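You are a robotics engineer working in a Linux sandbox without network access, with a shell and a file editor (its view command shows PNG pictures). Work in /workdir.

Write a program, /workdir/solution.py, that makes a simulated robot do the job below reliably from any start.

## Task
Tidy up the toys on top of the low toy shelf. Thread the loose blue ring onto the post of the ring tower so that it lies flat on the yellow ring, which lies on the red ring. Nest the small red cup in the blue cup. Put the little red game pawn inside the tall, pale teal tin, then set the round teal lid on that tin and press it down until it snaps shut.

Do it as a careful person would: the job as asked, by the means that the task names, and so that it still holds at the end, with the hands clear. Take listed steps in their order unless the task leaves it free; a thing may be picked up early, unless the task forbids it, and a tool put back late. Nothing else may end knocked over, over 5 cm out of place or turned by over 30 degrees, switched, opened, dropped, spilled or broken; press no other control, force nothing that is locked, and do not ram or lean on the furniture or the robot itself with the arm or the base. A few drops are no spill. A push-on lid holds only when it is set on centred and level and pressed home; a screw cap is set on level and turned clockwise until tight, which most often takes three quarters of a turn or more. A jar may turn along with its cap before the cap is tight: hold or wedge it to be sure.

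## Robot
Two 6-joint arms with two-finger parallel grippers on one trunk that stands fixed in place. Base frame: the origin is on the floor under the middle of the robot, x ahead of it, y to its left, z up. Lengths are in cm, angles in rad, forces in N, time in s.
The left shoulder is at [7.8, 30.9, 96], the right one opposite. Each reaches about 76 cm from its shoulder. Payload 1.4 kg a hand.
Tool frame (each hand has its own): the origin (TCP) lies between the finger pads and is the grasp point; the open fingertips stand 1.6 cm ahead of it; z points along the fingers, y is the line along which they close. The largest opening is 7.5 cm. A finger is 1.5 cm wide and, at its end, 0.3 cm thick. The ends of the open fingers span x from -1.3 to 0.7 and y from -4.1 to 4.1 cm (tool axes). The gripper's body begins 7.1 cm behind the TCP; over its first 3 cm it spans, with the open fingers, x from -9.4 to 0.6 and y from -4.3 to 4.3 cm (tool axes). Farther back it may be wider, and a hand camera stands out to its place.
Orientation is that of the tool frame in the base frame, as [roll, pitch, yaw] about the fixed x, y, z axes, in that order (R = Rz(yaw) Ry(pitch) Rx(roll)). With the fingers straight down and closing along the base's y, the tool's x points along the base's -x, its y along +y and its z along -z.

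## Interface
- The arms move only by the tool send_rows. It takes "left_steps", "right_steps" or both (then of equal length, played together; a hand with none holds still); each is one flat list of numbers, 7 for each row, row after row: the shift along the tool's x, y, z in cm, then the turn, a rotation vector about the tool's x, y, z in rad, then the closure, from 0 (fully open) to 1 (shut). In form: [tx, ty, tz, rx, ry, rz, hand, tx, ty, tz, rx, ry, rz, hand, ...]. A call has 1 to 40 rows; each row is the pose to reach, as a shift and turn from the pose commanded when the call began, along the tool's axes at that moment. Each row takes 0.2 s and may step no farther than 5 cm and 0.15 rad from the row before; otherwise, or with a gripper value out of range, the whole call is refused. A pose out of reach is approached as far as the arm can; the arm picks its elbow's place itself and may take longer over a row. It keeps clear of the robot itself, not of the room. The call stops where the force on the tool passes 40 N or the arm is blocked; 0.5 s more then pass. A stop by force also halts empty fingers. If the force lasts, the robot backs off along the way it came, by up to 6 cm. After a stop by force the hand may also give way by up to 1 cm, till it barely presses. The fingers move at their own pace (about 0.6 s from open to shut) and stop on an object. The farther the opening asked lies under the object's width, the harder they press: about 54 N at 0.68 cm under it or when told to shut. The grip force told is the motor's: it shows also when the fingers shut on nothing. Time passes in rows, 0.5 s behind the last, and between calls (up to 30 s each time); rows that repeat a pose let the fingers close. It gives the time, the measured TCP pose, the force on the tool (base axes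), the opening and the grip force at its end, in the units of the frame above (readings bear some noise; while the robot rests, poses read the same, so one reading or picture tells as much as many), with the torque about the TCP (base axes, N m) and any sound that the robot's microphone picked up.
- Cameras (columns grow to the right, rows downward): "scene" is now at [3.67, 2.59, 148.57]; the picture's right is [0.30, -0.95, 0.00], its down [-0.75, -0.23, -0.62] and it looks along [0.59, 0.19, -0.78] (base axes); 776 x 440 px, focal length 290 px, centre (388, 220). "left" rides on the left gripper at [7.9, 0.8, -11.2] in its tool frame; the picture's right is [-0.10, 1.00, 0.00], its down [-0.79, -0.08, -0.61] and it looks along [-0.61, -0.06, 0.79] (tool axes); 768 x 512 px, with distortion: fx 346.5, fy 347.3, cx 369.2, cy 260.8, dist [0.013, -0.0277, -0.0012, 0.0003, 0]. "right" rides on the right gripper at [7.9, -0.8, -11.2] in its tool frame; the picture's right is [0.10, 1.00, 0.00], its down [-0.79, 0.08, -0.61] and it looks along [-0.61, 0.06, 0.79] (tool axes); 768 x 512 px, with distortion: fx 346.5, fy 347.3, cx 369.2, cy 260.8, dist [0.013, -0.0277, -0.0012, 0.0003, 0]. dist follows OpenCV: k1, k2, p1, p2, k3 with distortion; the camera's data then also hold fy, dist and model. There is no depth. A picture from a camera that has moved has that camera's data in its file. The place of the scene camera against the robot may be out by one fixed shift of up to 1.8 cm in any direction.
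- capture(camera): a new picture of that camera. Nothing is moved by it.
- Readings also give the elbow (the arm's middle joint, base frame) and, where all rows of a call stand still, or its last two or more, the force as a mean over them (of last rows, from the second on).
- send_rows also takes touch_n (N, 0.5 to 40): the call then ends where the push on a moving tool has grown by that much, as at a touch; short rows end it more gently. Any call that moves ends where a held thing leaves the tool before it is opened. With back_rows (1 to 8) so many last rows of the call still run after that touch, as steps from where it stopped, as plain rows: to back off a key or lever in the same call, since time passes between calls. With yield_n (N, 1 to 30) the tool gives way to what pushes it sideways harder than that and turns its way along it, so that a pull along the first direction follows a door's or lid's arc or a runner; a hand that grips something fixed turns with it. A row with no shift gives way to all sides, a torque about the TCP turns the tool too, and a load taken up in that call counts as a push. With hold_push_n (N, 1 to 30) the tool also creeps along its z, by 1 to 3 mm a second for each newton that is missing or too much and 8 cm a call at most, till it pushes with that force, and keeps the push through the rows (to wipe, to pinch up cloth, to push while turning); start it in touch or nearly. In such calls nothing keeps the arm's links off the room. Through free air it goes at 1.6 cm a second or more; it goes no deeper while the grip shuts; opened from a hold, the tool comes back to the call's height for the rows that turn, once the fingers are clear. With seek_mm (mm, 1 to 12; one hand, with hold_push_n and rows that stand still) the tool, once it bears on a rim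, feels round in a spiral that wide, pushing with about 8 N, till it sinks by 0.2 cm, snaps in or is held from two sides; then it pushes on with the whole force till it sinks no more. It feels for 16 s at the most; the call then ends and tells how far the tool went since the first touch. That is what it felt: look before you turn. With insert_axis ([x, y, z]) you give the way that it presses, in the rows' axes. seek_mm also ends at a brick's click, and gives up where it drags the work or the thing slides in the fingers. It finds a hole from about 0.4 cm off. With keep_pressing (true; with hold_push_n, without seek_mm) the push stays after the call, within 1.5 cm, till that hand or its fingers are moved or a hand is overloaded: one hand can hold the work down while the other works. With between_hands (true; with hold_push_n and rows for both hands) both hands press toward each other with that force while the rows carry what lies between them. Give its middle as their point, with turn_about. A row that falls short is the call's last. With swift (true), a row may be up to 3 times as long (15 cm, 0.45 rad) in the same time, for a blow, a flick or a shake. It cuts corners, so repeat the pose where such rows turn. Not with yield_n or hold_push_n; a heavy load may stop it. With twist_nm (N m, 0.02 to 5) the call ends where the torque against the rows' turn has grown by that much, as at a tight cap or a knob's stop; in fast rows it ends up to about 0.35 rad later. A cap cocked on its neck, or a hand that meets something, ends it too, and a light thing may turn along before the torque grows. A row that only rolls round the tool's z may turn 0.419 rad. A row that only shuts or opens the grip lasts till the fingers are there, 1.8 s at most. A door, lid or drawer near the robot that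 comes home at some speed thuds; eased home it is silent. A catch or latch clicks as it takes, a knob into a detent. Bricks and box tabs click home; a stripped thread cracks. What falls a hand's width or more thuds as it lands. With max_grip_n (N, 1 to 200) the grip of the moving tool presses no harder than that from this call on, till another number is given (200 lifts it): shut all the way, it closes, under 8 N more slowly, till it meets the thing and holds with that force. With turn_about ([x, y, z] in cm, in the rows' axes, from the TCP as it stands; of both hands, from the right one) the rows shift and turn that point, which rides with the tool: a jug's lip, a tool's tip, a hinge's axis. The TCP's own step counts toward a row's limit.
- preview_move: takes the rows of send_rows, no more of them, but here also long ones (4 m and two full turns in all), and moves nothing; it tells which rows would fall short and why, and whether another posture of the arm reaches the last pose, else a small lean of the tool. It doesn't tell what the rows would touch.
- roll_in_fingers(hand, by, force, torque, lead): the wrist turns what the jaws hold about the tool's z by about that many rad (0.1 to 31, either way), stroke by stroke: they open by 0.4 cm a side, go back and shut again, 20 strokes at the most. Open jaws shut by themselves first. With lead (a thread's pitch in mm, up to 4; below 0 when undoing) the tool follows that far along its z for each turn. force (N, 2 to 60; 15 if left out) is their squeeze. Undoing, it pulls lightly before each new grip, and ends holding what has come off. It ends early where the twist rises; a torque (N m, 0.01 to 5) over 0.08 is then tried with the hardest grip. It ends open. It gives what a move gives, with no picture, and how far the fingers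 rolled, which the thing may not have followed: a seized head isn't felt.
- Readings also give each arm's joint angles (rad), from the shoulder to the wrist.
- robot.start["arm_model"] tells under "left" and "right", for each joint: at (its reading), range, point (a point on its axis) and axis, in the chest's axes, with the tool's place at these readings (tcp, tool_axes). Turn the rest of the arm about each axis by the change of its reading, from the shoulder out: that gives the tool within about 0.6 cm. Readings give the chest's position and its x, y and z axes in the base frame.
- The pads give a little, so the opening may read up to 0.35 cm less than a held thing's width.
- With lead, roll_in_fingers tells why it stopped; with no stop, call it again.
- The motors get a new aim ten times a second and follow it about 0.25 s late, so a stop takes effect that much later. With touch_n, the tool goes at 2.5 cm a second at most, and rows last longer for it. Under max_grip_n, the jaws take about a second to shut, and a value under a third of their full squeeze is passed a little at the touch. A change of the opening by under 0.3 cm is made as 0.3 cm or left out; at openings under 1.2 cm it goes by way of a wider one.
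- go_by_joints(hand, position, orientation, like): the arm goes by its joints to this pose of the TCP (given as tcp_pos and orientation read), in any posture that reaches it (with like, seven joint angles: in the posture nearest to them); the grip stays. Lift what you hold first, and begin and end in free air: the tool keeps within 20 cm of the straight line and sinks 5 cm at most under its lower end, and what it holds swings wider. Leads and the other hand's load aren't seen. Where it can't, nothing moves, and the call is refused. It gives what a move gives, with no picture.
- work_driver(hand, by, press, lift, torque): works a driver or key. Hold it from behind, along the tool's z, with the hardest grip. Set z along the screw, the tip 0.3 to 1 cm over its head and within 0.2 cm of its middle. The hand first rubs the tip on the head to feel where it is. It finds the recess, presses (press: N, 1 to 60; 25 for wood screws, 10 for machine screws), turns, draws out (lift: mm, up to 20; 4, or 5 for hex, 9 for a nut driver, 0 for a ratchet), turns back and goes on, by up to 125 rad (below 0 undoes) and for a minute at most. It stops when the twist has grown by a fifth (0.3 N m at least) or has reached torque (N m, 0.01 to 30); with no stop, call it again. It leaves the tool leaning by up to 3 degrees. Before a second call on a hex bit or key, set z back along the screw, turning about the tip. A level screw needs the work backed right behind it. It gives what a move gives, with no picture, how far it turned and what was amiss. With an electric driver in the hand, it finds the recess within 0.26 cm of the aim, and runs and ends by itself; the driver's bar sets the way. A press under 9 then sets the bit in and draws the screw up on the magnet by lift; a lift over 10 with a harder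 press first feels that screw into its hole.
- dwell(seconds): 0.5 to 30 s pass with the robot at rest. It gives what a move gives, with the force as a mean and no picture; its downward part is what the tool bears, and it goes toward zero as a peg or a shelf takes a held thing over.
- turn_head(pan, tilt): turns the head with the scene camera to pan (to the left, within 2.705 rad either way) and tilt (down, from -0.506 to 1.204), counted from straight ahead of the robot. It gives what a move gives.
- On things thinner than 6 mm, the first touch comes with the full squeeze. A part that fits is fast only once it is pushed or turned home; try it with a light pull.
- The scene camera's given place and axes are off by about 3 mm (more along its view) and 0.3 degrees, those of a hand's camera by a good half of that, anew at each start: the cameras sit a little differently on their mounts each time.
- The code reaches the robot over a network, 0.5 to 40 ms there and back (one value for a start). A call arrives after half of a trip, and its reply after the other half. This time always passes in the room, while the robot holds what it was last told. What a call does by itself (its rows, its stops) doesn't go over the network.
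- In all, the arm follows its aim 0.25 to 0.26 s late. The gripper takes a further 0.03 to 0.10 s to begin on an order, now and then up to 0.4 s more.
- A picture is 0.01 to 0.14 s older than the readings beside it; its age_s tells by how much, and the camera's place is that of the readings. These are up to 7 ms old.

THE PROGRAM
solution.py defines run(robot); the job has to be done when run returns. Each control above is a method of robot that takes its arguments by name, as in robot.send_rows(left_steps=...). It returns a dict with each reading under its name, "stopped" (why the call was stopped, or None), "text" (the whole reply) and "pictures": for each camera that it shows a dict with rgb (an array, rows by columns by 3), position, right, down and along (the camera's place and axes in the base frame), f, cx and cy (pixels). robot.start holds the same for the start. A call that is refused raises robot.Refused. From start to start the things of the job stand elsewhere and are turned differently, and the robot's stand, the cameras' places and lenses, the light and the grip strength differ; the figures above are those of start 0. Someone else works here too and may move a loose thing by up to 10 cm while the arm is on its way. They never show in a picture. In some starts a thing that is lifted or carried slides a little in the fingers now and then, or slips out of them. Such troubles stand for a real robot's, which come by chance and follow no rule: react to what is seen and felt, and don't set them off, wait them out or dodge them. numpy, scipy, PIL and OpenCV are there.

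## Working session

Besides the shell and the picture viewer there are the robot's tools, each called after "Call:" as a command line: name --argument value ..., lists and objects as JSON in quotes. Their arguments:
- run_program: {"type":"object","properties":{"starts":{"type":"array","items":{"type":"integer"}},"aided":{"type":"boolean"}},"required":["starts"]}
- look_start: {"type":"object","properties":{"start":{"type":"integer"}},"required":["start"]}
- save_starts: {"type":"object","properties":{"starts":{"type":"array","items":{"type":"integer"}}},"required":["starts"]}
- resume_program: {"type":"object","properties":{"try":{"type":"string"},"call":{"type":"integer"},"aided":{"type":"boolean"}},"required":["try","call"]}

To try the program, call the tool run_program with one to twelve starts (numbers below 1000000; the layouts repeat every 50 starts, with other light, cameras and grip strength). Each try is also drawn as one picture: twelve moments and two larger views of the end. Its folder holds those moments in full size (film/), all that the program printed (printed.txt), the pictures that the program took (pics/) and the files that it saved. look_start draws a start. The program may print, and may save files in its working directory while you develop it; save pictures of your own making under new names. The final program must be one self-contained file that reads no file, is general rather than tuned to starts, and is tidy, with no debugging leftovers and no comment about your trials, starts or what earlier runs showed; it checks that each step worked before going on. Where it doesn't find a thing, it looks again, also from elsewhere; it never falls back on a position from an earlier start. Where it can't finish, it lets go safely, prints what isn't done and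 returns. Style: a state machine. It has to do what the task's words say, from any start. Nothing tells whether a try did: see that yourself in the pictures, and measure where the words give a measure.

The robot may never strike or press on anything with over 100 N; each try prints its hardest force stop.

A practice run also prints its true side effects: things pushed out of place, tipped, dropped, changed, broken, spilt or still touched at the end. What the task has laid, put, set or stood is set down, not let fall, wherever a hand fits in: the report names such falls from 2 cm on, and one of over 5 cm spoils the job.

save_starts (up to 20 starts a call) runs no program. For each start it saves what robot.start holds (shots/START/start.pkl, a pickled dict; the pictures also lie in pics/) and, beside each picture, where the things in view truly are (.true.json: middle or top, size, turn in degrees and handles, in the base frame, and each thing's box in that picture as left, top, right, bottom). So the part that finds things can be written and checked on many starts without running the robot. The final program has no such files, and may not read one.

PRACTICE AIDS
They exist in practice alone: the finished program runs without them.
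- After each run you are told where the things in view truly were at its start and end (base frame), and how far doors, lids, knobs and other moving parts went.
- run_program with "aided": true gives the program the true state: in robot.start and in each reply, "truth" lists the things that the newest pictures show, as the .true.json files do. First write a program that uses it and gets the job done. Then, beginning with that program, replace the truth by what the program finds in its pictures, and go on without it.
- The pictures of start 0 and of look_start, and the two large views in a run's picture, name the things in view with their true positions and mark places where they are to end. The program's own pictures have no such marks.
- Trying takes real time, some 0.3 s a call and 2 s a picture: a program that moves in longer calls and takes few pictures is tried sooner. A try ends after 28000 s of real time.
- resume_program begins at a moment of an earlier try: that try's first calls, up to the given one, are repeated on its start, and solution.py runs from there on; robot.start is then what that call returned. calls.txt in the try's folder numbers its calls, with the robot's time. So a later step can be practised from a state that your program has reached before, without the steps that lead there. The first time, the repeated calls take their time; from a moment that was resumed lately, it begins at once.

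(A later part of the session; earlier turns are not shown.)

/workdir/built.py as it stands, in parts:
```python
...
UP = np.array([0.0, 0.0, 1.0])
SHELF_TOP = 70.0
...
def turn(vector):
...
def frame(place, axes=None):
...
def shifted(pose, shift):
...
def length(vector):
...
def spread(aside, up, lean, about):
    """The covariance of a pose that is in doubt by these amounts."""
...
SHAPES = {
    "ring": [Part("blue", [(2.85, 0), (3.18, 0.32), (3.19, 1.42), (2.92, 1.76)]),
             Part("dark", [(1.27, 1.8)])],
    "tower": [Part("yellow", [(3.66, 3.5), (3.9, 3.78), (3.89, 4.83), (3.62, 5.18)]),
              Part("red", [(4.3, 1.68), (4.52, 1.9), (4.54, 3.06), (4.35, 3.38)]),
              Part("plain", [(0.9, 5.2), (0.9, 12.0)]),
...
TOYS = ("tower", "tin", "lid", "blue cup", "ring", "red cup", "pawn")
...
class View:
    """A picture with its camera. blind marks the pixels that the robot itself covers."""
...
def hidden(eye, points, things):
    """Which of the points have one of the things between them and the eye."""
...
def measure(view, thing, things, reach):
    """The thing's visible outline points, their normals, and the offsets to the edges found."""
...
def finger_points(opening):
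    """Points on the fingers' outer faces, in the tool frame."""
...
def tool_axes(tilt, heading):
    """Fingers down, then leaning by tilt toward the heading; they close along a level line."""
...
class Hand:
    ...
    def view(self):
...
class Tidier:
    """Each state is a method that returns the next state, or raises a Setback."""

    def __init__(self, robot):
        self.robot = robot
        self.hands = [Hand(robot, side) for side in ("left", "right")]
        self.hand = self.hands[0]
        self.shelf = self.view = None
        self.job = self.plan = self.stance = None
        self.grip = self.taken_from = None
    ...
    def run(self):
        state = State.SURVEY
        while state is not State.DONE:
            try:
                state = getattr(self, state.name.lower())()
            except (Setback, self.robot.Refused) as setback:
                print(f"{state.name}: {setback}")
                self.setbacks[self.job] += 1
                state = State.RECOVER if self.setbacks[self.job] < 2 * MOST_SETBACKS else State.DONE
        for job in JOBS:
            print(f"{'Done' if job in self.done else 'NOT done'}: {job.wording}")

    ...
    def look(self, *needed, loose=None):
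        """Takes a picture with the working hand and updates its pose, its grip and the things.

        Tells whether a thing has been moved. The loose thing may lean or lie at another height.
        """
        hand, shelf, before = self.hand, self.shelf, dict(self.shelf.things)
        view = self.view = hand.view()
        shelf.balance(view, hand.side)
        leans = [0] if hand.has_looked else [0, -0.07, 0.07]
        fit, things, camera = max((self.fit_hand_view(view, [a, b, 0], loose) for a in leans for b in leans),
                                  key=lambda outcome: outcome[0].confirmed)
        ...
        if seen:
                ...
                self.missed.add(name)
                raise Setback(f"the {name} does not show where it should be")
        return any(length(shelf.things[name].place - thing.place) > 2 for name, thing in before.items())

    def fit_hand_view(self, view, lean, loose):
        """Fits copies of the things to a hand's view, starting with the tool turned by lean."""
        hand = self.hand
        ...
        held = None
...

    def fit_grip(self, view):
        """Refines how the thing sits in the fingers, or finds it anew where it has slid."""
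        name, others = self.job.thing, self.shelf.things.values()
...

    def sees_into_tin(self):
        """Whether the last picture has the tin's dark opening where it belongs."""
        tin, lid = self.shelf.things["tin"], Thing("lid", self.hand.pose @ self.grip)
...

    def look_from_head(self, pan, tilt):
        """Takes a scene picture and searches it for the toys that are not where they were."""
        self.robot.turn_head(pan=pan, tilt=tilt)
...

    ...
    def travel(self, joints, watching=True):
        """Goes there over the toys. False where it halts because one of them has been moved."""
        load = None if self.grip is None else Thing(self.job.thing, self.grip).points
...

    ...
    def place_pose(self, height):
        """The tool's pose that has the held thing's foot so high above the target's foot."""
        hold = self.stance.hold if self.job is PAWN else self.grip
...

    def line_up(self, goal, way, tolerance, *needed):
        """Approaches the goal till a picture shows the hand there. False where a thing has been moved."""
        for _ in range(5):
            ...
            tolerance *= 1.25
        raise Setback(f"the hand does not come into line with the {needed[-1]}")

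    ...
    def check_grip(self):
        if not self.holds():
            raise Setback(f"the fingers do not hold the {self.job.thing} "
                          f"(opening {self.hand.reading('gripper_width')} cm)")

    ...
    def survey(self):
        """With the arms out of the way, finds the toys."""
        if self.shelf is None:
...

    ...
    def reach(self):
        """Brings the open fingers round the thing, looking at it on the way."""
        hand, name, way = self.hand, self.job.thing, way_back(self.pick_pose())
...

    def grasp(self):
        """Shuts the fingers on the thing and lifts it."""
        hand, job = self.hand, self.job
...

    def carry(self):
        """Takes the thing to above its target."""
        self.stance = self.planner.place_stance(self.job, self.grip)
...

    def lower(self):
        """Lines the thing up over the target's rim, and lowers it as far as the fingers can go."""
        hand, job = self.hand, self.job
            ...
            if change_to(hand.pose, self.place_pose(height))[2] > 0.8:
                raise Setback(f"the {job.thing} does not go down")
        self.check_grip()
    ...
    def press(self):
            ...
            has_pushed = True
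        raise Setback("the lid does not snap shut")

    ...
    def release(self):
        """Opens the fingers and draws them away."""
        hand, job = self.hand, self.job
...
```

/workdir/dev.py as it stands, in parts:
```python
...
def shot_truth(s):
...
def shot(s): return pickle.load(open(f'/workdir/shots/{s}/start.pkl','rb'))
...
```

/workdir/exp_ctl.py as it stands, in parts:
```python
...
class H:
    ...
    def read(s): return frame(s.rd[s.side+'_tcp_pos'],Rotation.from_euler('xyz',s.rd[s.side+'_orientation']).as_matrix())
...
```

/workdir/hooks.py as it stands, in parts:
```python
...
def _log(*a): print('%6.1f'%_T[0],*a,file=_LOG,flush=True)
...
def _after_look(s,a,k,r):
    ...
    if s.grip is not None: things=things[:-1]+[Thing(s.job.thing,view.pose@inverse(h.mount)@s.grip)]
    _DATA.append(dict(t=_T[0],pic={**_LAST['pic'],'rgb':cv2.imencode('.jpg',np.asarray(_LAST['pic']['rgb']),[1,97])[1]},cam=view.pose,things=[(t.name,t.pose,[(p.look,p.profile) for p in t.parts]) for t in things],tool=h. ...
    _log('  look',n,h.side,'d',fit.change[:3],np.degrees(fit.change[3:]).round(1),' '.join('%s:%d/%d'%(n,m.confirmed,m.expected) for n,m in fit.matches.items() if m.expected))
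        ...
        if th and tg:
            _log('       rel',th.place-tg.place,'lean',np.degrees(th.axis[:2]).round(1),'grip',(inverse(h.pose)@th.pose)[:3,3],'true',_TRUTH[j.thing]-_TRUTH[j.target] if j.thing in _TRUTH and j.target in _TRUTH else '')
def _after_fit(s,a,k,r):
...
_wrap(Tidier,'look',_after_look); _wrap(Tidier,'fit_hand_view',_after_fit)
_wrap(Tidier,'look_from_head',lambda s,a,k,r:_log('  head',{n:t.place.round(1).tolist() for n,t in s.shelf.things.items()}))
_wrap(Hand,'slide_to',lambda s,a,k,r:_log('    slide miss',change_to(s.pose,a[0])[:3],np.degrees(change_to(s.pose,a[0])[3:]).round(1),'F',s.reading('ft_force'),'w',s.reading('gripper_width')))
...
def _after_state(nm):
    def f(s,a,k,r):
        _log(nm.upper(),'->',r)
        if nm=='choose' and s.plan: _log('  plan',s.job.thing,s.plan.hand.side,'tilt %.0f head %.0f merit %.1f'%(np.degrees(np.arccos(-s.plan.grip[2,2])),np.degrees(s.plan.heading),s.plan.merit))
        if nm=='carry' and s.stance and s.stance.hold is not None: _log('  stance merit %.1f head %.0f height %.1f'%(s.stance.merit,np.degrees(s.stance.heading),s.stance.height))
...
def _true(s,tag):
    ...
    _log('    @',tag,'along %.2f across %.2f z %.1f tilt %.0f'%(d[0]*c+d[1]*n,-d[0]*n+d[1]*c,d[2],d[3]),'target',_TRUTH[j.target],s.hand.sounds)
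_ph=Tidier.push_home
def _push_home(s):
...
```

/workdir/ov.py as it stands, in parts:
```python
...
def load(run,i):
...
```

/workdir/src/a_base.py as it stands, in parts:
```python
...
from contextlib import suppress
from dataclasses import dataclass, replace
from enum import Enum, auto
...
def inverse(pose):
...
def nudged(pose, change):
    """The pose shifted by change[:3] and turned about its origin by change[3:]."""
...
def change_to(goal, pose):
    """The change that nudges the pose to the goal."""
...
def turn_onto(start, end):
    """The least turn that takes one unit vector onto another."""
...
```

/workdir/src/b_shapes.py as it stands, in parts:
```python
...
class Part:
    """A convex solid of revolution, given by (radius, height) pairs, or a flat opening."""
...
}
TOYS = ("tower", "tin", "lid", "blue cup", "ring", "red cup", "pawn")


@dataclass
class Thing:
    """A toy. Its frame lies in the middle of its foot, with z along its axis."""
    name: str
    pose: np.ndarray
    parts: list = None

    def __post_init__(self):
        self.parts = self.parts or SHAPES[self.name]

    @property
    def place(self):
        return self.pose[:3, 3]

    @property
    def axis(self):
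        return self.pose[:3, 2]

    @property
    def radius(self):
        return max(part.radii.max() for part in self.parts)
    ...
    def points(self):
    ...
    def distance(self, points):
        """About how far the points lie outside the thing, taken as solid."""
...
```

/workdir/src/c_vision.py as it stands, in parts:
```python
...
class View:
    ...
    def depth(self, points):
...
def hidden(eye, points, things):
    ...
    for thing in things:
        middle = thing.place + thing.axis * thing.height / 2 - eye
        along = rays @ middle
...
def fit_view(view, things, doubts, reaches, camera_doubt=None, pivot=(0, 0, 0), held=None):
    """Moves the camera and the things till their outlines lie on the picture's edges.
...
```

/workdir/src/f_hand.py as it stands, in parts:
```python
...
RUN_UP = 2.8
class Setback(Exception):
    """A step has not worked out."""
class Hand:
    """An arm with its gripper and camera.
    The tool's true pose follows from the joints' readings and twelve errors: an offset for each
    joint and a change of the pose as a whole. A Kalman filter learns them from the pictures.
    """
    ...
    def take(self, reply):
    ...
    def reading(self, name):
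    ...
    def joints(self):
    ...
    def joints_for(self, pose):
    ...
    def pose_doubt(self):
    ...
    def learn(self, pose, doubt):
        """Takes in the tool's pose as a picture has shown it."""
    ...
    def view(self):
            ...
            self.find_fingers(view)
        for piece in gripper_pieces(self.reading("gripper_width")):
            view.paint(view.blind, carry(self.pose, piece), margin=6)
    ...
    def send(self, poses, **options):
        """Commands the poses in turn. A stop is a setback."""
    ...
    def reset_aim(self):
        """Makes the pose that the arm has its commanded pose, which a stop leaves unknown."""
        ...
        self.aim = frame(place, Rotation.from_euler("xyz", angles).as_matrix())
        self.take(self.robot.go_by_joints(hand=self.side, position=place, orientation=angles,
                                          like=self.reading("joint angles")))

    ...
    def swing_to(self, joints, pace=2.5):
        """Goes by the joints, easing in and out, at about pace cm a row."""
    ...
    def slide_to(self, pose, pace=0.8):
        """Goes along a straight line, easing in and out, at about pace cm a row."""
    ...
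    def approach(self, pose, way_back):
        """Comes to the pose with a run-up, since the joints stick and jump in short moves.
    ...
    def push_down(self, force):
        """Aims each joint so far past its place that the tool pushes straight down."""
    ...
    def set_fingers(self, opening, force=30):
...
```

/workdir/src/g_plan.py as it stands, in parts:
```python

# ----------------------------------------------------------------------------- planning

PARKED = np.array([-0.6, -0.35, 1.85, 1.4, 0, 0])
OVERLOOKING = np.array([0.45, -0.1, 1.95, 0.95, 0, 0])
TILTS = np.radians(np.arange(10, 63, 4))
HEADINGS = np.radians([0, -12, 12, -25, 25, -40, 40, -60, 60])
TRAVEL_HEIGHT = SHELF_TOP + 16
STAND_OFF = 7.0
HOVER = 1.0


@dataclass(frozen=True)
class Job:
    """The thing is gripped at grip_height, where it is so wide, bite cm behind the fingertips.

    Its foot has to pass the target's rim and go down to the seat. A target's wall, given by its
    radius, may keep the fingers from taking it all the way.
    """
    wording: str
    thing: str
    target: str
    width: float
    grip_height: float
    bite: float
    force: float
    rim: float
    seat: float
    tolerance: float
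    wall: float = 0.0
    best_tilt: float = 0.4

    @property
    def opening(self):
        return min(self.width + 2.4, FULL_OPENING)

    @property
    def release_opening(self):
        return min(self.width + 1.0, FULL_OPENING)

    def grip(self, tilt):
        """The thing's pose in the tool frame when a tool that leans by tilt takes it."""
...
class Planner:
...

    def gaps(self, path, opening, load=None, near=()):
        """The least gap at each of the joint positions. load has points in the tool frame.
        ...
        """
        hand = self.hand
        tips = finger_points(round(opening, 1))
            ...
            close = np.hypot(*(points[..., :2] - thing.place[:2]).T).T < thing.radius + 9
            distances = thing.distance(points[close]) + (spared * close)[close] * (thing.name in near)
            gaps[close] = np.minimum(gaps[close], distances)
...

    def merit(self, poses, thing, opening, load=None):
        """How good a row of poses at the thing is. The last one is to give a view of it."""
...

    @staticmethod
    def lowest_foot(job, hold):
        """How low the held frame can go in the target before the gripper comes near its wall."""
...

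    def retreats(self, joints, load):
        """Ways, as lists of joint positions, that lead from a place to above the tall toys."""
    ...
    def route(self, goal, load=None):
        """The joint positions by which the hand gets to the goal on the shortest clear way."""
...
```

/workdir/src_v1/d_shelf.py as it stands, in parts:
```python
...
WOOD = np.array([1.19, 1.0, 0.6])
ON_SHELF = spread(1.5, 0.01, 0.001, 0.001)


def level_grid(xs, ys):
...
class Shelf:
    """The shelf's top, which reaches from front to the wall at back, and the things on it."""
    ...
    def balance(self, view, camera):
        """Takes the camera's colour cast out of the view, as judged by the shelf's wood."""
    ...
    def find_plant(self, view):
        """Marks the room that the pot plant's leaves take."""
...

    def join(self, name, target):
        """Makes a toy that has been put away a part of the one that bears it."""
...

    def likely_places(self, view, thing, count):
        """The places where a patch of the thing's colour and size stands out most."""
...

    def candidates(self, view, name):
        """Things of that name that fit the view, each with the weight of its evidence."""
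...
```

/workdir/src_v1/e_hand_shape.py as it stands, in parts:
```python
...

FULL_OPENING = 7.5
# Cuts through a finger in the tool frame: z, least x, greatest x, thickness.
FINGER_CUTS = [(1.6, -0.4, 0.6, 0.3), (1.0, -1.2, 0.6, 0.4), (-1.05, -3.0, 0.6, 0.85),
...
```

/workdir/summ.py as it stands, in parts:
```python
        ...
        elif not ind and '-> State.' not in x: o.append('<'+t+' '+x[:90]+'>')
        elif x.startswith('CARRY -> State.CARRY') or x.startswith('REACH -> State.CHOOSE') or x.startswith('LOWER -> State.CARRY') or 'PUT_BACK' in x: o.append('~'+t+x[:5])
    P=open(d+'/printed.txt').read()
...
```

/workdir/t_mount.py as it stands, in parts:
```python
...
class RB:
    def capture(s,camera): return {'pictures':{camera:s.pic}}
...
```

View /workdir/v/ov.png

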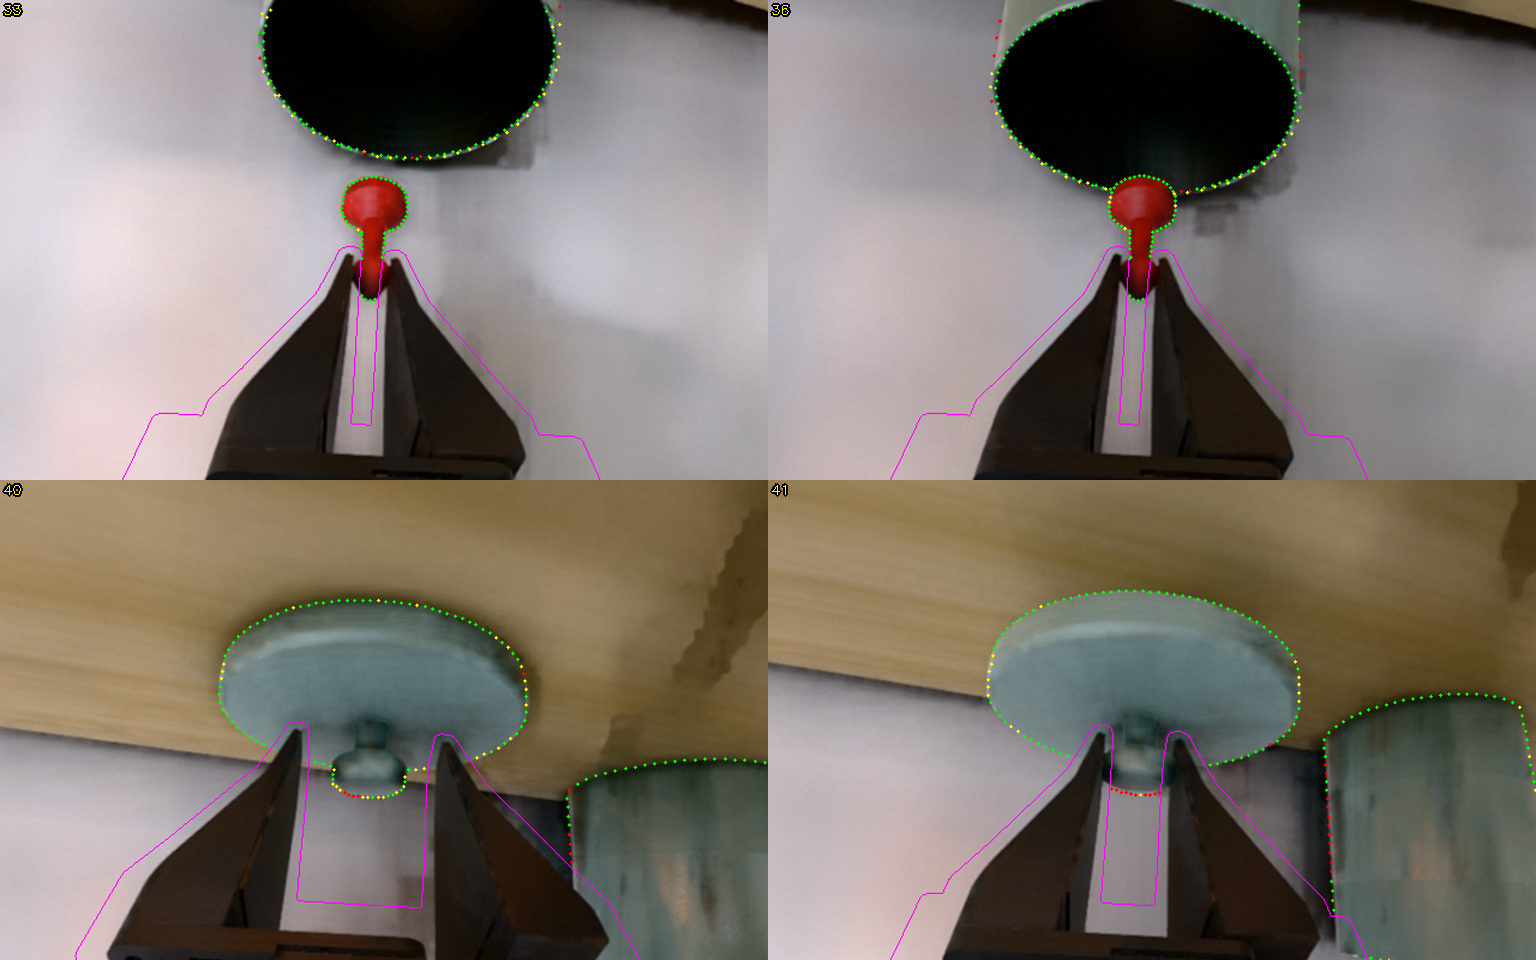

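```bash
cd /workdir; rm -rf src_v2; cp -r src src_v2; python - <<'E'
import json,glob
for s in (0,9,17,25,33):
    for t in json.load(open(f'shots/{s}/pics/000_scene.true.json'))['things']:
        if 'shelf' in t['name'] or 'plant' in t['name']: print(s,t['name'],t.get('centre'),t.get('top'),t['size'])
print([t['name'] for t in json.load(open(f'shots/0/pics/000_scene.true.json'))['things']])
E
```

```text
0 leafy plant [55.3, 49.8, 85.2] None [27.3, 33.5, 30.5]
9 leafy plant [50.3, 59.8, 85.2] None [27.3, 33.5, 30.5]
17 leafy plant [50.3, 59.8, 85.2] None [27.3, 33.5, 30.5]
33 leafy plant [55.3, 54.8, 85.2] None [27.3, 33.5, 30.5]
['tower ring', 'tower ring', 'stacking cup', 'stacking cup', 'game pawn', 'tea caddy', 'leafy plant', 'stacking cup']
```

View /workdir/runs/016_start17/film/04_86s.png

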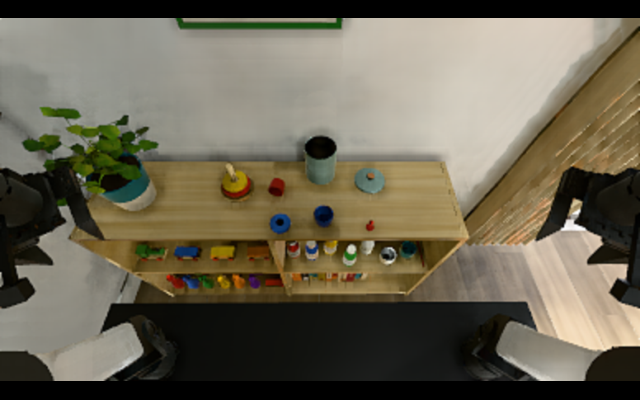

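```bash
cd /workdir; python - <<'E'
import re
def sub(path, old, new, count=1):
    s=open(path).read(); assert s.count(old)>=1, (path, old); open(path,'w').write(s.replace(old,new,count))

# ---- shapes
p='src/b_shapes.py'
sub(p,'''TOYS = ("tower", "tin", "lid", "blue cup", "ring", "red cup", "pawn")
''','''TOYS = ("tower", "tin", "lid", "blue cup", "ring", "red cup", "pawn")
# The angles from the vertical at which a toy's axis comes to rest when it has fallen over.
FALLEN_TILTS = {"red cup": (1.51, np.pi), "pawn": (1.76,)}
''')
sub(p,'''    """A toy. Its frame lies in the middle of its foot, with z along its axis."""
    name: str
    pose: np.ndarray
    parts: list = None
''','''    """A toy. Its frame lies in the middle of its foot, with z along its axis.

    A loose one need not rest squarely on the shelf.
    """
    name: str
    pose: np.ndarray
    parts: list = None
    is_loose: bool = False
''')
sub(p,'''    @property
    def radius(self):''','''    @property
    def tilt(self):
        return float(np.arccos(np.clip(self.axis[2], -1, 1)))

    @property
    def middle(self):
        return self.place + self.axis * self.height / 2

    @property
    def radius(self):''')
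sub('src/c_vision.py','middle = thing.place + thing.axis * thing.height / 2 - eye','middle = thing.middle - eye')
sub('src/c_vision.py','''    @property
    def is_fair(self):''','''    @property
    def weight(self):
        return 2 * self.confirmed - self.expected

    @property
    def is_fair(self):''')
E
cat > src/b_tasks.py <<'E'


# ----------------------------------------------------------------------------- the jobs

FULL_OPENING = 7.5


@dataclass(frozen=True)
class Job:
    """The thing is gripped at grip_height, where it is so wide, bite cm behind the fingertips.

    Its foot has to pass the target's rim and go down to the seat. A target's wall, given by its
    radius, may keep the fingers from taking it all the way.
    """
    wording: str
    thing: str
    target: str
    width: float
    grip_height: float
    bite: float
    force: float
    rim: float
    seat: float
    tolerance: float
    wall: float = 0.0
    best_tilt: float = 0.4

    @property
    def opening(self):
        return min(self.width + 2.4, FULL_OPENING)

    @property
    def release_opening(self):
        return min(self.width + 1.0, FULL_OPENING) if self.wall else self.opening


RING = Job("thread the blue ring onto the post", "ring", "tower",
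           width=6.4, grip_height=1.45, bite=0.9, force=25, rim=12.0, seat=5.2, tolerance=0.12)
CUP = Job("nest the red cup in the blue cup", "red cup", "blue cup",
          width=5.1, grip_height=3.95, bite=0.9, force=15, rim=4.2, seat=0.9, tolerance=0.2, wall=2.85)
PAWN = Job("put the pawn in the tin", "pawn", "tin",
           width=1.4, grip_height=3.45, bite=0.6, force=20, rim=12.8, seat=0.4, tolerance=0.2, wall=4.92)
LID = Job("press the lid onto the tin", "lid", "tin",
          width=2.46, grip_height=3.0, bite=1.3, force=45, rim=12.8, seat=12.8, tolerance=0.1, best_tilt=0.55)
JOBS = (RING, CUP, PAWN, LID)
E
python - <<'E'
def sub(path, old, new, count=1):
    s=open(path).read(); assert s.count(old)>=1, (path, old); open(path,'w').write(s.replace(old,new,count))
import os; os.chdir('/workdir')
sub('src/e_hand_shape.py','FULL_OPENING = 7.5\n','')
p='src/d_shelf.py'
sub(p,'''ON_SHELF = spread(1.5, 0.01, 0.001, 0.001)
''','''ON_SHELF = spread(1.5, 0.01, 0.001, 0.4)
STANDING = spread(0.4, 0.02, 0.002, 0.1)
LOOSE = spread(0.5, 0.8, 0.1, 0.1)
''')
s=open(p).read()
a=s.index('    def join(self'); b=s.index('    def likely_places')
s=s[:a]+'''    def is_at_target(self, job):
        """Whether the job's thing lies on or in its target, however well."""
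        thing, target = self.things.get(job.thing), self.things.get(job.target)
        if thing is None or target is None:
            return False
        return length((thing.middle - target.place)[:2]) < 0.7 * target.radius

    def join(self, job):
        """Makes a toy that has been put away a part of the one that bears it."""
        thing, bearer = self.things.pop(job.thing), self.things[job.target]
        added = [Part(part.look, [(radius, height + job.seat) for radius, height in part.profile])
                 for part in thing.parts if not part.is_opening]
        bearer.parts = self.shapes[job.target] = bearer.parts + added

'''+s[b:]
a=s.index('    def candidates(self')
s=s[:a]+'''    def upsets(self, thing):
        """The ways in which a thing that seems to stand there may lean or lie instead."""
        yield replace(thing, is_loose=True)
        for tilt in FALLEN_TILTS.get(thing.name, ()):
            for heading in np.linspace(0, 2 * np.pi, 8 if tilt < np.pi else 1, endpoint=False):
                fallen = replace(thing, pose=frame(0, turn(heading * UP) @ turn([0, tilt, 0])))
                under = np.r_[fallen.middle[:2], fallen.points[:, 2].min()]
                yield replace(fallen, pose=shifted(fallen.pose, thing.place - under))

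    def tried(self, view, guesses, trust=1.0):
        """Those of the guessed things that can be fitted to the view, with weight and match."""
        for thing in map(replace, guesses):
            scale = view.focal[0] / max(view.depth(thing.place), 10)
            reaches = [max(3, round(scale * reach)) for reach in (1.6, 1.0, 0.6, 0.3, 0, 0)]
            doubts = {thing.name: LOOSE if thing.is_loose else ON_SHELF}
            match = fit_view(view, [thing, *self.things.values()], doubts, reaches).matches[thing.name]
            if match.share > 0.5 and match.confirmed > 9 and thing.points[:, 2].min() > SHELF_TOP - 0.7:
                yield trust * match.weight, match, thing

    def candidates(self, view, name, known, sure):
        """Things of that name that fit the view. Upset ones are tried unless another fits so well."""
        standing = [Thing(name, frame(place), self.shapes[name])
                    for place in self.likely_places(view, Thing(name, np.eye(4), self.shapes[name]), 4)]
        seated = [Thing(name, frame(self.things[job.target].place + UP * job.seat), is_loose=True)
                  for job in (RING, CUP, LID) if job.thing == name and job.target in self.things]
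        found = list(self.tried(view, standing + known + seated))
        if not any(match.share > sure for _, match, _ in found):
            found += self.tried(view, [upset for thing in standing for upset in self.upsets(thing)], 0.8)
        return found

    def has_room_for(self, thing):
        """Whether the thing stays out of the others, but for the one that is meant to take it."""
        targets = [job.target for job in JOBS if job.thing == thing.name and thing.is_loose]
        return all(other.distance(thing.middle) > 0.5 * thing.radius
                   for other in self.things.values() if other.name not in targets)

    def search(self, view, names, sure):
        """Finds those things in the view, the surest first."""
        known = [self.things.pop(name) for name in names if name in self.things]
        for least_share in (0.0, sure):
            found = [candidate for name in names if name not in self.things for candidate in self.candidates(
                view, name, [thing for thing in known if thing.name == name], least_share)]
            for _, match, thing in sorted(found, key=lambda candidate: -candidate[0]):
                if thing.name not in self.things and self.has_room_for(thing):
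                    self.things[thing.name] = thing
'''
open(p,'w').write(s)
E
```

```text
(no output)
```

```bash
cd /workdir; python - <<'E'
p='src/d_shelf.py'
s=open(p).read()
a=s.index('    def candidates(self')
s=s[:a]+'''    def candidates(self, view, name, known, sure, with_upsets):
        """Things of that name that fit the view. Upset ones count only where no other is sure."""
        standing = [Thing(name, frame(place), self.shapes[name])
                    for place in self.likely_places(view, Thing(name, np.eye(4), self.shapes[name]), 4)]
        seated = [self.seated(job) for job in JOBS if job.thing == name and job.target in self.things]
        found = list(self.tried(view, standing + seated + [thing for thing in known if thing.name == name]))
        if with_upsets and not any(match.share > sure for _, match, _ in found):
            upsets = [upset for thing in standing for upset in self.upsets(thing)]
            return found + list(self.tried(view, upsets, trust=0.8))
        return [candidate for candidate in found if candidate[1].share > sure]

    def has_room_for(self, thing):
        """Whether the thing stays out of the others, but for the one that is meant to take it."""
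        targets = [job.target for job in JOBS if job.thing == thing.name and thing.is_loose]
        return all(other.distance(thing.middle) > 0.5 * thing.radius
                   for other in self.things.values() if other.name not in targets)

    def search(self, view, names, sure):
        """Finds those things in the view, the surest first. What the view can't show stays as it was."""
        known = [self.things.pop(name) for name in names if name in self.things]
        for with_upsets in (False, True):
            found = [candidate for name in names if name not in self.things
                     for candidate in self.candidates(view, name, known, sure, with_upsets)]
            for _, _, thing in sorted(found, key=lambda candidate: -candidate[0]):
                if thing.name not in self.things and self.has_room_for(thing):
                    self.things[thing.name] = thing
        for thing in known:
            if len(measure(view, thing, [thing, *self.things.values()], 3)[0]) < 12:
                self.things.setdefault(thing.name, thing)
'''
s=s.replace('''    def is_at_target(self, job):''','''    def seated(self, job):
        """The job's thing where it is meant to end."""
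        return Thing(job.thing, frame(self.things[job.target].place + UP * job.seat), is_loose=True)

    def is_at_target(self, job):''')
open(p,'w').write(s)

p='src/g_plan.py'
s=open(p).read()
a=s.index('    def retreats(self'); b=s.index('@dataclass\nclass Plan:')
routes=s[a:b]
gaps=s[s.index('    def gaps(self'):s.index('    def merit(self')]
lowest=s[s.index('    @staticmethod\n    def lowest_foot'):a]
new='''

# ----------------------------------------------------------------------------- planning

PARKED = np.array([-0.6, -0.35, 1.85, 1.4, 0, 0])
OVERLOOKING = np.array([0.45, -0.1, 1.95, 0.95, 0, 0])
TILTS = np.radians(np.arange(10, 63, 4))
WIDE_TILTS = np.radians(np.arange(-32, 63, 6))
HEADINGS = np.radians([0, -12, 12, -25, 25, -40, 40, -60, 60])
WIDE_HEADINGS = np.radians([0, -30, 30, -60, 60, -90, 90])
TRAVEL_HEIGHT = SHELF_TOP + 16
STAND_OFF = 7.0
HOVER = 1.0
BEST_MERIT = 3.75


def grasp_pose(job, thing, tilt, heading):
    """The tool's pose in which the fingers, leaning by tilt toward the heading, take the thing."""
    axes = tool_axes(tilt, heading)
    across = axes[:, 1] - thing.axis * (axes[:, 1] @ thing.axis)
    axes = turn_onto(axes[:, 1], across / length(across)) @ axes
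    height = job.grip_height if thing.tilt < 1 else thing.height * (0.8 if thing.tilt < 2.4 else 0.35)
    pad = [0.1 - 0.42 * job.bite, 0, 1.6 - 0.91 * job.bite]
    pose = frame(thing.place + height * thing.axis - axes @ pad, axes)
    return shifted(pose, UP * max(SHELF_TOP + 0.15 - carry(pose, finger_points(0))[:, 2].min(), 0))


def tool_for(hold, foot, heading):
    """The tool's pose that has the held frame upright with its origin at that place."""
    axes = tool_axes(0, heading)
    axes = turn_onto(axes @ hold[:3, 2], UP) @ axes
    return frame(foot - axes @ hold[:3, 3], axes)


def hold_under(load, tilt, ahead=0.0):
    """The frame that stands upright under the load's points while the tool leans by tilt."""
    axes = tool_axes(tilt, 0)
    points = load @ axes.T
    return frame(np.r_[points[:, :2].mean(axis=0) - [ahead, 0], points[:, 2].min()] @ axes, axes.T)


def way_back(pose):
    """The direction halfway between upward and backward along the fingers."""
    way = UP - pose[:3, 2]
    return way / length(way)


def backed(pose, distance):
    return shifted(pose, distance * way_back(pose))


@dataclass(order=True)
class Stance:
    """A pose of the tool, with its heading and the held frame that it sets so high above a place."""
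    merit: float = -np.inf
    pose: np.ndarray = field(default=None, compare=False)
    heading: float = field(default=0.0, compare=False)
    hold: np.ndarray = field(default=None, compare=False)
    height: float = field(default=0.0, compare=False)


class Planner:
    """Finds poses and ways for a hand that keep clear of the shelf, the wall and the things."""

    def __init__(self, shelf, hand):
        self.shelf, self.hand = shelf, hand

    def gaps(self, path, opening, load=None, near=None):
        """The least gap at each of the joint positions. load has points in the tool frame.

        The fingers may touch the thing named near, and then the shelf as well.
        """
'''+gaps[gaps.index('        hand = self.hand'):].replace('(thing.name in near)','(thing.name == near)')+'''    def merit(self, poses, thing, opening):
        """How good a row of poses at the thing is. The last one is to give a view of it."""
        leeway = min(map(self.hand.leeway, poses))
        if leeway < 0.02:
            return -np.inf
        gap = self.gaps(map(self.hand.joints_for, poses), opening, near=thing.name).min()
        if gap < -0.2:
            return -np.inf
        others = [other for other in self.shelf.things.values() if other.name != thing.name]
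        covered = hidden((poses[-1] @ self.hand.mount)[:3, 3], thing.points, others).mean()
        return (min(gap, 2.0) + 2 * min(gap - 0.8, 0) - 3 * covered
                + 5 * min(leeway, 0.35) + 30 * min(leeway - 0.07, 0))

    def headings(self, place, turns=HEADINGS):
        """Headings to try at a place, each with its cost."""
        x, y, _ = place - self.hand.arm.base
        return [(np.arctan2(y, x) + turned, 0.4 * abs(turned)) for turned in turns]

    def pick_stance(self, job, tilt):
        thing, best = self.shelf.things[job.thing], Stance()
        headings = self.headings(thing.place)
        if 1 < thing.tilt < 2.4:
            headings = [(np.arctan2(thing.axis[1], thing.axis[0]) + turned, 0) for turned in (0, np.pi)]
        for heading, cost in headings:
            if BEST_MERIT - cost > best.merit:
                pose = grasp_pose(job, thing, tilt, heading)
                grip = inverse(pose) @ thing.pose
                upright_at = tilt if job is PAWN else np.arctan2(-grip[0, 2], -grip[2, 2])
                poses = [backed(pose, distance) for distance in (0, STAND_OFF / 2, STAND_OFF)]
                merit = self.merit(poses, thing, job.opening) - cost - abs(upright_at - job.best_tilt) ** 1.5 * 1.5
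                best = max(best, Stance(merit, pose, heading, grip))
        return best

    def place_stance(self, job, grip):
        target, best = self.shelf.things[job.target], Stance()
        load = Thing(job.thing, grip).points
        holds = [grip]
        if job is PAWN:
            holds = [hold_under(load, tilt, ahead) for tilt in TILTS for ahead in (-0.8, 0, 0.8, 1.6)]
        for height, hold in sorted(((self.lowest_foot(job, hold), hold) for hold in holds),
                                   key=lambda pair: pair[0]):
            fall = max(height - job.seat - 2.5, 0)
            for heading, cost in self.headings(target.place):
                if BEST_MERIT - cost - fall > best.merit:
                    pose = tool_for(hold, target.place + UP * height, heading)
                    hover = shifted(pose, UP * (job.rim + HOVER - height))
                    if self.hand.leeway(pose) > 0.02:
                        merit = self.merit([hover] if job is PAWN else [pose, hover], target, job.release_opening)
                        best = max(best, Stance(merit - cost - fall, pose, heading, hold, height))
        return best

'''+lowest+'''    def rest_stance(self, job, grip):
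        """Where the held thing is best set on the shelf: in the open, and as upright as can be."""
        shelf, best = self.shelf, Stance()
        spots = level_grid(np.arange(shelf.front + 8, shelf.back - 7, 3.0), np.arange(-21.0, 22, 3)).reshape(-1, 3)
        room = np.min([thing.distance(spots + UP) for thing in shelf.things.values()], axis=0)
        appeal = np.minimum(room, 9) - 0.1 * np.linalg.norm(spots[:, :2] - [shelf.front, 0], axis=1)
        load = Thing(job.thing, grip).points
        holds = [grip] + [hold_under(load, tilt) for tilt in WIDE_TILTS]
        for hold in sorted(holds, key=lambda hold: -hold[:3, 2] @ grip[:3, 2]):
            askew = 5 * length(hold[:3, 2] - grip[:3, 2])
            for spot in spots[np.argsort(-appeal)[:12]]:
                for heading, cost in self.headings(spot, WIDE_HEADINGS):
                    if BEST_MERIT - cost - askew > best.merit:
                        pose = tool_for(hold, spot, heading)
                        merit = self.merit([pose, backed(pose, STAND_OFF)], Thing(job.thing, pose @ grip), job.opening)
                        best = max(best, Stance(merit - cost - askew, pose, heading, hold))
        return best

    def view_stance(self, thing):
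        """Where the hand best looks at the thing from above the tall toys."""
        best = Stance()
        for tilt in (0.2, 0.4, 0.6):
            for heading, cost in self.headings(thing.place):
                axes = tool_axes(tilt, heading)
                pose = frame(thing.middle + axes[:, 2] * (TRAVEL_HEIGHT + 4 - thing.middle[2]) / axes[2, 2], axes)
                best = max(best, Stance(self.merit([pose], thing, self.hand.opening) - cost - tilt, pose))
        return best

'''+routes+'''@dataclass
class Plan:
    merit: float
    hand: Hand
    tilt: float
    heading: float


def plan_job(shelf, hands, job):
    """The hand, tilt and heading with which the thing is best taken.

    A grip that can't take it to its target will do if need be, for it can be set down on the way.
    """
    plans = []
    for hand in hands:
        planner = Planner(shelf, hand)
        for tilt in TILTS if shelf.things[job.thing].tilt < 1 else WIDE_TILTS:
            pick = planner.pick_stance(job, tilt)
            if pick.pose is not None:
                place = max(planner.place_stance(job, pick.hold).merit, -6)
                plans.append(Plan(pick.merit + place, hand, tilt, pick.heading))
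    if not plans:
        raise Setback(f"no hand can get at the {job.thing}")
    return max(plans, key=lambda plan: plan.merit)
'''
open(p,'w').write(new)
s=open('src/a_base.py').read().replace('import dataclass, replace','import dataclass, field, replace'); open('src/a_base.py','w').write(s)
E
cat > src/h_tidier.py <<'E'


# ----------------------------------------------------------------------------- the state machine

HEAD_POSES = [(0.0, 1.0), (0.3, 0.85), (-0.3, 1.15)]
SEARCH_SIDES = (0, 18, -18, 36, -36)
HELD_FAST = spread(0.04, 0.04, 0.006, 0.006)
SLID = spread(0.4, 0.4, 0.08, 0.08)
LID_SHIFTS = (0, 0.2, -0.2, 0, 0.35, -0.35)
MOST_SETBACKS = 9


class State(Enum):
    SURVEY = auto()
    CHOOSE = auto()
    SEARCH = auto()
    INSPECT = auto()
    PLAN = auto()
    REACH = auto()
    GRASP = auto()
    CARRY = auto()
    LOWER = auto()
    SEAT = auto()
    PRESS = auto()
    RELEASE = auto()
    CHECK = auto()
    RECOVER = auto()
    SET_DOWN = auto()
    GIVE_UP = auto()
    DONE = auto()


class Tidier:
    """Each state is a method that returns the next state, or raises a Setback."""

    def __init__(self, robot):
        self.robot = robot
        self.hands = [Hand(robot, side) for side in ("left", "right")]
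        self.hand = self.hands[0]
        self.shelf = self.view = None
        self.job = self.plan_made = self.stance = self.grip = None
        self.pushes, self.lid_is_shut = 0, False
        self.done, self.missed, self.setbacks = set(), set(), Counter()

    def run(self):
        state = State.SURVEY
        while state is not State.DONE:
            try:
                state = getattr(self, state.name.lower())()
            except (Setback, self.robot.Refused, np.linalg.LinAlgError) as setback:
                print(f"{state.name}: {setback}")
                self.setbacks[self.job] += 1
                state = State.RECOVER if self.setbacks[self.job] < 2 * MOST_SETBACKS else State.GIVE_UP
        for job in JOBS:
            print(f"{'Done' if job in self.done else 'NOT done'}: {job.wording}")

    # ---- seeing

    def look(self, *needed):
        """Takes a picture with the working hand and updates its pose, its grip and the things.

        Tells whether a thing has been moved.
        """
        hand, shelf, before = self.hand, self.shelf, dict(self.shelf.things)
        view = self.view = hand.view()
        shelf.balance(view, hand.side)
        leans = [0] if hand.has_looked else [0, -0.07, 0.07]
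        fit, things, camera = max((self.fit_hand_view(view, [a, b, 0]) for a in leans for b in leans),
                                  key=lambda outcome: outcome[0].confirmed)
        lost = []
        if doubted := self.doubted(fit.matches):
            view.pose = camera if fit.confirmed > 60 else hand.pose @ hand.mount
            shelf.search(view, doubted, sure=0.8)
            lost = [name for name in doubted if name not in shelf.things and fit.matches[name].share < 0.2]
            shelf.things = before | shelf.things
            fit, things, camera = self.fit_hand_view(view, change_to(view.pose, hand.pose @ hand.mount)[3:])
        seen = {name for name, match in fit.matches.items() if match.is_fair}
        shelf.things.update({thing.name: thing for thing in things if thing.name in seen})
        if seen:
            hand.learn(camera @ inverse(hand.mount), fit.doubt)
        view.pose = hand.pose @ hand.mount
        if self.grip is not None and self.fit_grip(view):
            seen.add(self.job.thing)
        for name in [*needed, *(name for name in lost if name not in self.missed)]:
            if name not in seen:
                self.missed.add(name)
                if self.job and name == self.job.thing:
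                    shelf.things.pop(name, None)
                raise Setback(f"the {name} does not show where it should be")
        return any(length(shelf.things[name].middle - thing.middle) > 2
                   or length(shelf.things[name].axis - thing.axis) > 0.4 for name, thing in before.items())

    def doubted(self, matches):
        """The things that don't fit a hand's view as they should. The job's own has to fit well."""
        least = dict.fromkeys(matches, 0.35)
        if self.job is not None:
            least[self.job.thing] = 0.7
            if self.shelf.is_at_target(self.job):
                least[self.job.target] = 0
        return [name for name, match in matches.items() if match.expected > 20 and match.share < least[name]]

    def fit_hand_view(self, view, lean):
        """Fits copies of the things to a hand's view, starting with the tool turned by lean."""
        hand = self.hand
        tool = nudged(hand.pose, np.r_[0, 0, 0, lean])
        view.pose = tool @ hand.mount
        things = self.shelf.copies()
        standing = STANDING if hand.has_looked else ON_SHELF / 4
        doubts = {thing.name: LOOSE if thing.is_loose else standing for thing in things}
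        held = None
        if self.grip is not None:
            held = Thing(self.job.thing, tool @ self.grip)
            things.append(held)
        reaches = (24, 16, 10, 6, 4, 3, 3) if hand.has_looked else (40, 30, 20, 12, 8, 5, 3, 3)
        return fit_view(view, things, doubts, reaches, hand.pose_doubt(), tool[:3, 3], held), things, view.pose

    def fit_grip(self, view):
        """Refines how the thing sits in the fingers, or finds it anew where it has slid."""
        name, others = self.job.thing, self.shelf.things.values()
        kept, slid = (Thing(name, self.hand.pose @ self.grip) for _ in range(2))
        fit_view(view, [slid, *others], {name: SLID}, (24, 16, 10, 6, 4))
        outcomes = []
        for held, trust in ((kept, 1.0), (slid, 0.85)):
            held.parts = [replace(part, look=part.look and "plain") for part in held.parts]
            match = fit_view(view, [held, *others], {name: HELD_FAST}, (4, 3, 3)).matches[name]
            outcomes.append((trust * match.confirmed, match, held))
        _, match, held = max(outcomes, key=lambda outcome: outcome[0])
        if match.is_fair:
            self.grip = inverse(self.hand.pose) @ held.pose
        return match.is_fair

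    def sees_into_tin(self):
        """Whether the last picture has the tin's dark opening where it belongs."""
        tin, lid = self.shelf.things["tin"], Thing("lid", self.hand.pose @ self.grip)
        _, _, offsets = measure(self.view, replace(tin, parts=tin.parts[:1]), [lid], 6)
        return np.isfinite(offsets).sum() > 0.5 * len(offsets)

    def look_from_head(self, pan, tilt):
        """Takes a scene picture and searches it for the toys that are not where they were."""
        self.robot.turn_head(pan=pan, tilt=tilt)
        view = View(self.robot.capture(camera="scene")["pictures"]["scene"])
        self.shelf = shelf = self.shelf or Shelf(view)
        shelf.balance(view, "scene")
        if "plant" not in shelf.things:
            shelf.find_plant(view)
        things = shelf.copies()
        fit = fit_view(view, things, {thing.name: STANDING for thing in things}, (8, 5, 3, 3),
                       spread(1.5, 1.5, 0.007, 0.007), view.pose[:3, 3])
        kept = {thing.name for thing in things if fit.matches[thing.name].share > 0.5 and not thing.is_loose
                and length(thing.place - shelf.things[thing.name].place) < 1}
        shelf.search(view, [name for name in self.toys_out() if name not in kept], sure=0.5)

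    def toys_out(self):
        """The toys that are neither put away nor in the hand."""
        away = [job.thing for job in JOBS if job in self.done or (job is self.job and self.grip is not None)]
        return [name for name in TOYS if name not in away]

    def missing(self):
        return [name for name in self.toys_out() if name not in self.shelf.things]

    def is_met(self):
        """Whether the job's thing is where it belongs, by all that has been seen and heard."""
        job, shelf = self.job, self.shelf
        if not shelf.is_at_target(job):
            return False
        if job in (PAWN, LID):
            return job is PAWN or self.lid_is_shut
        thing = shelf.things[job.thing]
        miss = thing.place - shelf.seated(job).place
        return length(miss[:2]) < 0.8 and miss[2] < 0.7 and thing.tilt < 0.15

    # ---- moving

    @property
    def planner(self):
        return Planner(self.shelf, self.hand)

    @property
    def load(self):
        """Points of the held thing in the tool frame."""
        return None if self.grip is None else Thing(self.job.thing, self.grip).points

    def use(self, hand):
        if hand is not self.hand:
            self.park()
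            self.hand = hand

    def travel(self, joints, watching=True):
        """Goes there over the toys. False where it halts because one of them has been moved."""
        for stop in self.planner.route(joints, self.load):
            self.hand.swing_to(stop, pace=2.5 if self.grip is None else 1.6)
            if self.grip is not None:
                self.check_grip()
            if watching and self.look():
                return False
        return True

    def park(self):
        parked = PARKED * [self.hand.inward, 1, 1, 1, 1, 1]
        if np.abs(self.hand.joints - parked).max() > 0.1:
            self.travel(parked, watching=False)

    def go_and_see(self, thing):
        """Looks at the thing from above with the hand that is best placed, or that holds a toy."""
        hands = self.hands if self.grip is None else [self.hand]
        stance, hand = max(((Planner(self.shelf, hand).view_stance(thing), hand) for hand in hands),
                           key=lambda pair: pair[0].merit + (pair[1] is self.hand))
        if stance.pose is not None:
            self.use(hand)
            self.travel(hand.joints_for(stance.pose), watching=False)
        self.look()

    def is_over_target(self):
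        target = self.shelf.things.get(self.job.target)
        return target is not None and length((self.hand.pose[:3, 3] - target.place)[:2]) < target.radius + 1

    def rise(self):
        """Lifts the hand a little. Over the target it goes straight up till it is above the rim."""
        hand = self.hand
        lowest = carry(hand.pose, finger_points(0) if self.grip is None else self.load)[:, 2].min()
        if self.is_over_target():
            hand.slide_to(shifted(hand.pose, UP * max(SHELF_TOP + self.job.rim + RUN_UP - lowest, 0)))
        elif lowest < TRAVEL_HEIGHT - 3:
            hand.slide_to(backed(shifted(hand.pose, UP), 3))

    def pick_pose(self):
        return grasp_pose(self.job, self.shelf.things[self.job.thing], self.plan_made.tilt, self.plan_made.heading)

    def place_pose(self, height):
        """The tool's pose that has the held thing's foot so high above the target's foot."""
        hold = self.stance.hold if self.job is PAWN else self.grip
        return tool_for(hold, self.shelf.things[self.job.target].place + UP * height, self.stance.heading)

    def line_up(self, goal, way, tolerance, *needed):
        """Approaches the goal till a picture shows the hand there. False where a thing has been moved."""
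        for _ in range(5):
            self.hand.approach(goal(), way)
            if self.look(*needed):
                return False
            miss = change_to(goal(), self.hand.pose)
            if length(miss[:2]) < tolerance and abs(miss[2]) < 0.3:
                return True
            tolerance *= 1.25
        raise Setback(f"the hand does not come into line with the {needed[-1]}")

    def holds(self):
        return -0.7 < self.hand.reading("gripper_width") - self.job.width < 0.4

    def check_grip(self):
        if not self.holds():
            raise Setback(f"the fingers do not hold the {self.job.thing} "
                          f"(opening {self.hand.reading('gripper_width')} cm)")

    def has_snapped(self):
        self.lid_is_shut |= self.job is LID and "snap" in self.hand.sounds
        return self.job is LID and self.lid_is_shut

    # ---- the states

    def survey(self):
        """With the arms out of the way, finds the toys."""
        if self.shelf is None:
            for hand in self.hands:
                hand.reset_aim()
                hand.swing_to(np.r_[hand.joints[0], PARKED[1:]])
                hand.swing_to(PARKED * [hand.inward, 1, 1, 1, 1, 1])
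        else:
            self.park()
        for head_pose in HEAD_POSES:
            self.look_from_head(*head_pose)
            if not self.missing():
                break
        for hand in self.hands:
            if not hand.has_looked:
                self.use(hand)
                self.travel(OVERLOOKING * [hand.inward, 1, 1, 1, 1, 1], watching=False)
                self.look()
                self.park()
        return State.CHOOSE

    def choose(self):
        """Takes up the next job that is still to do."""
        left = [job for job in JOBS if job not in self.done and self.setbacks[job] < MOST_SETBACKS
                and (job is not LID or PAWN in self.done)]
        if not left:
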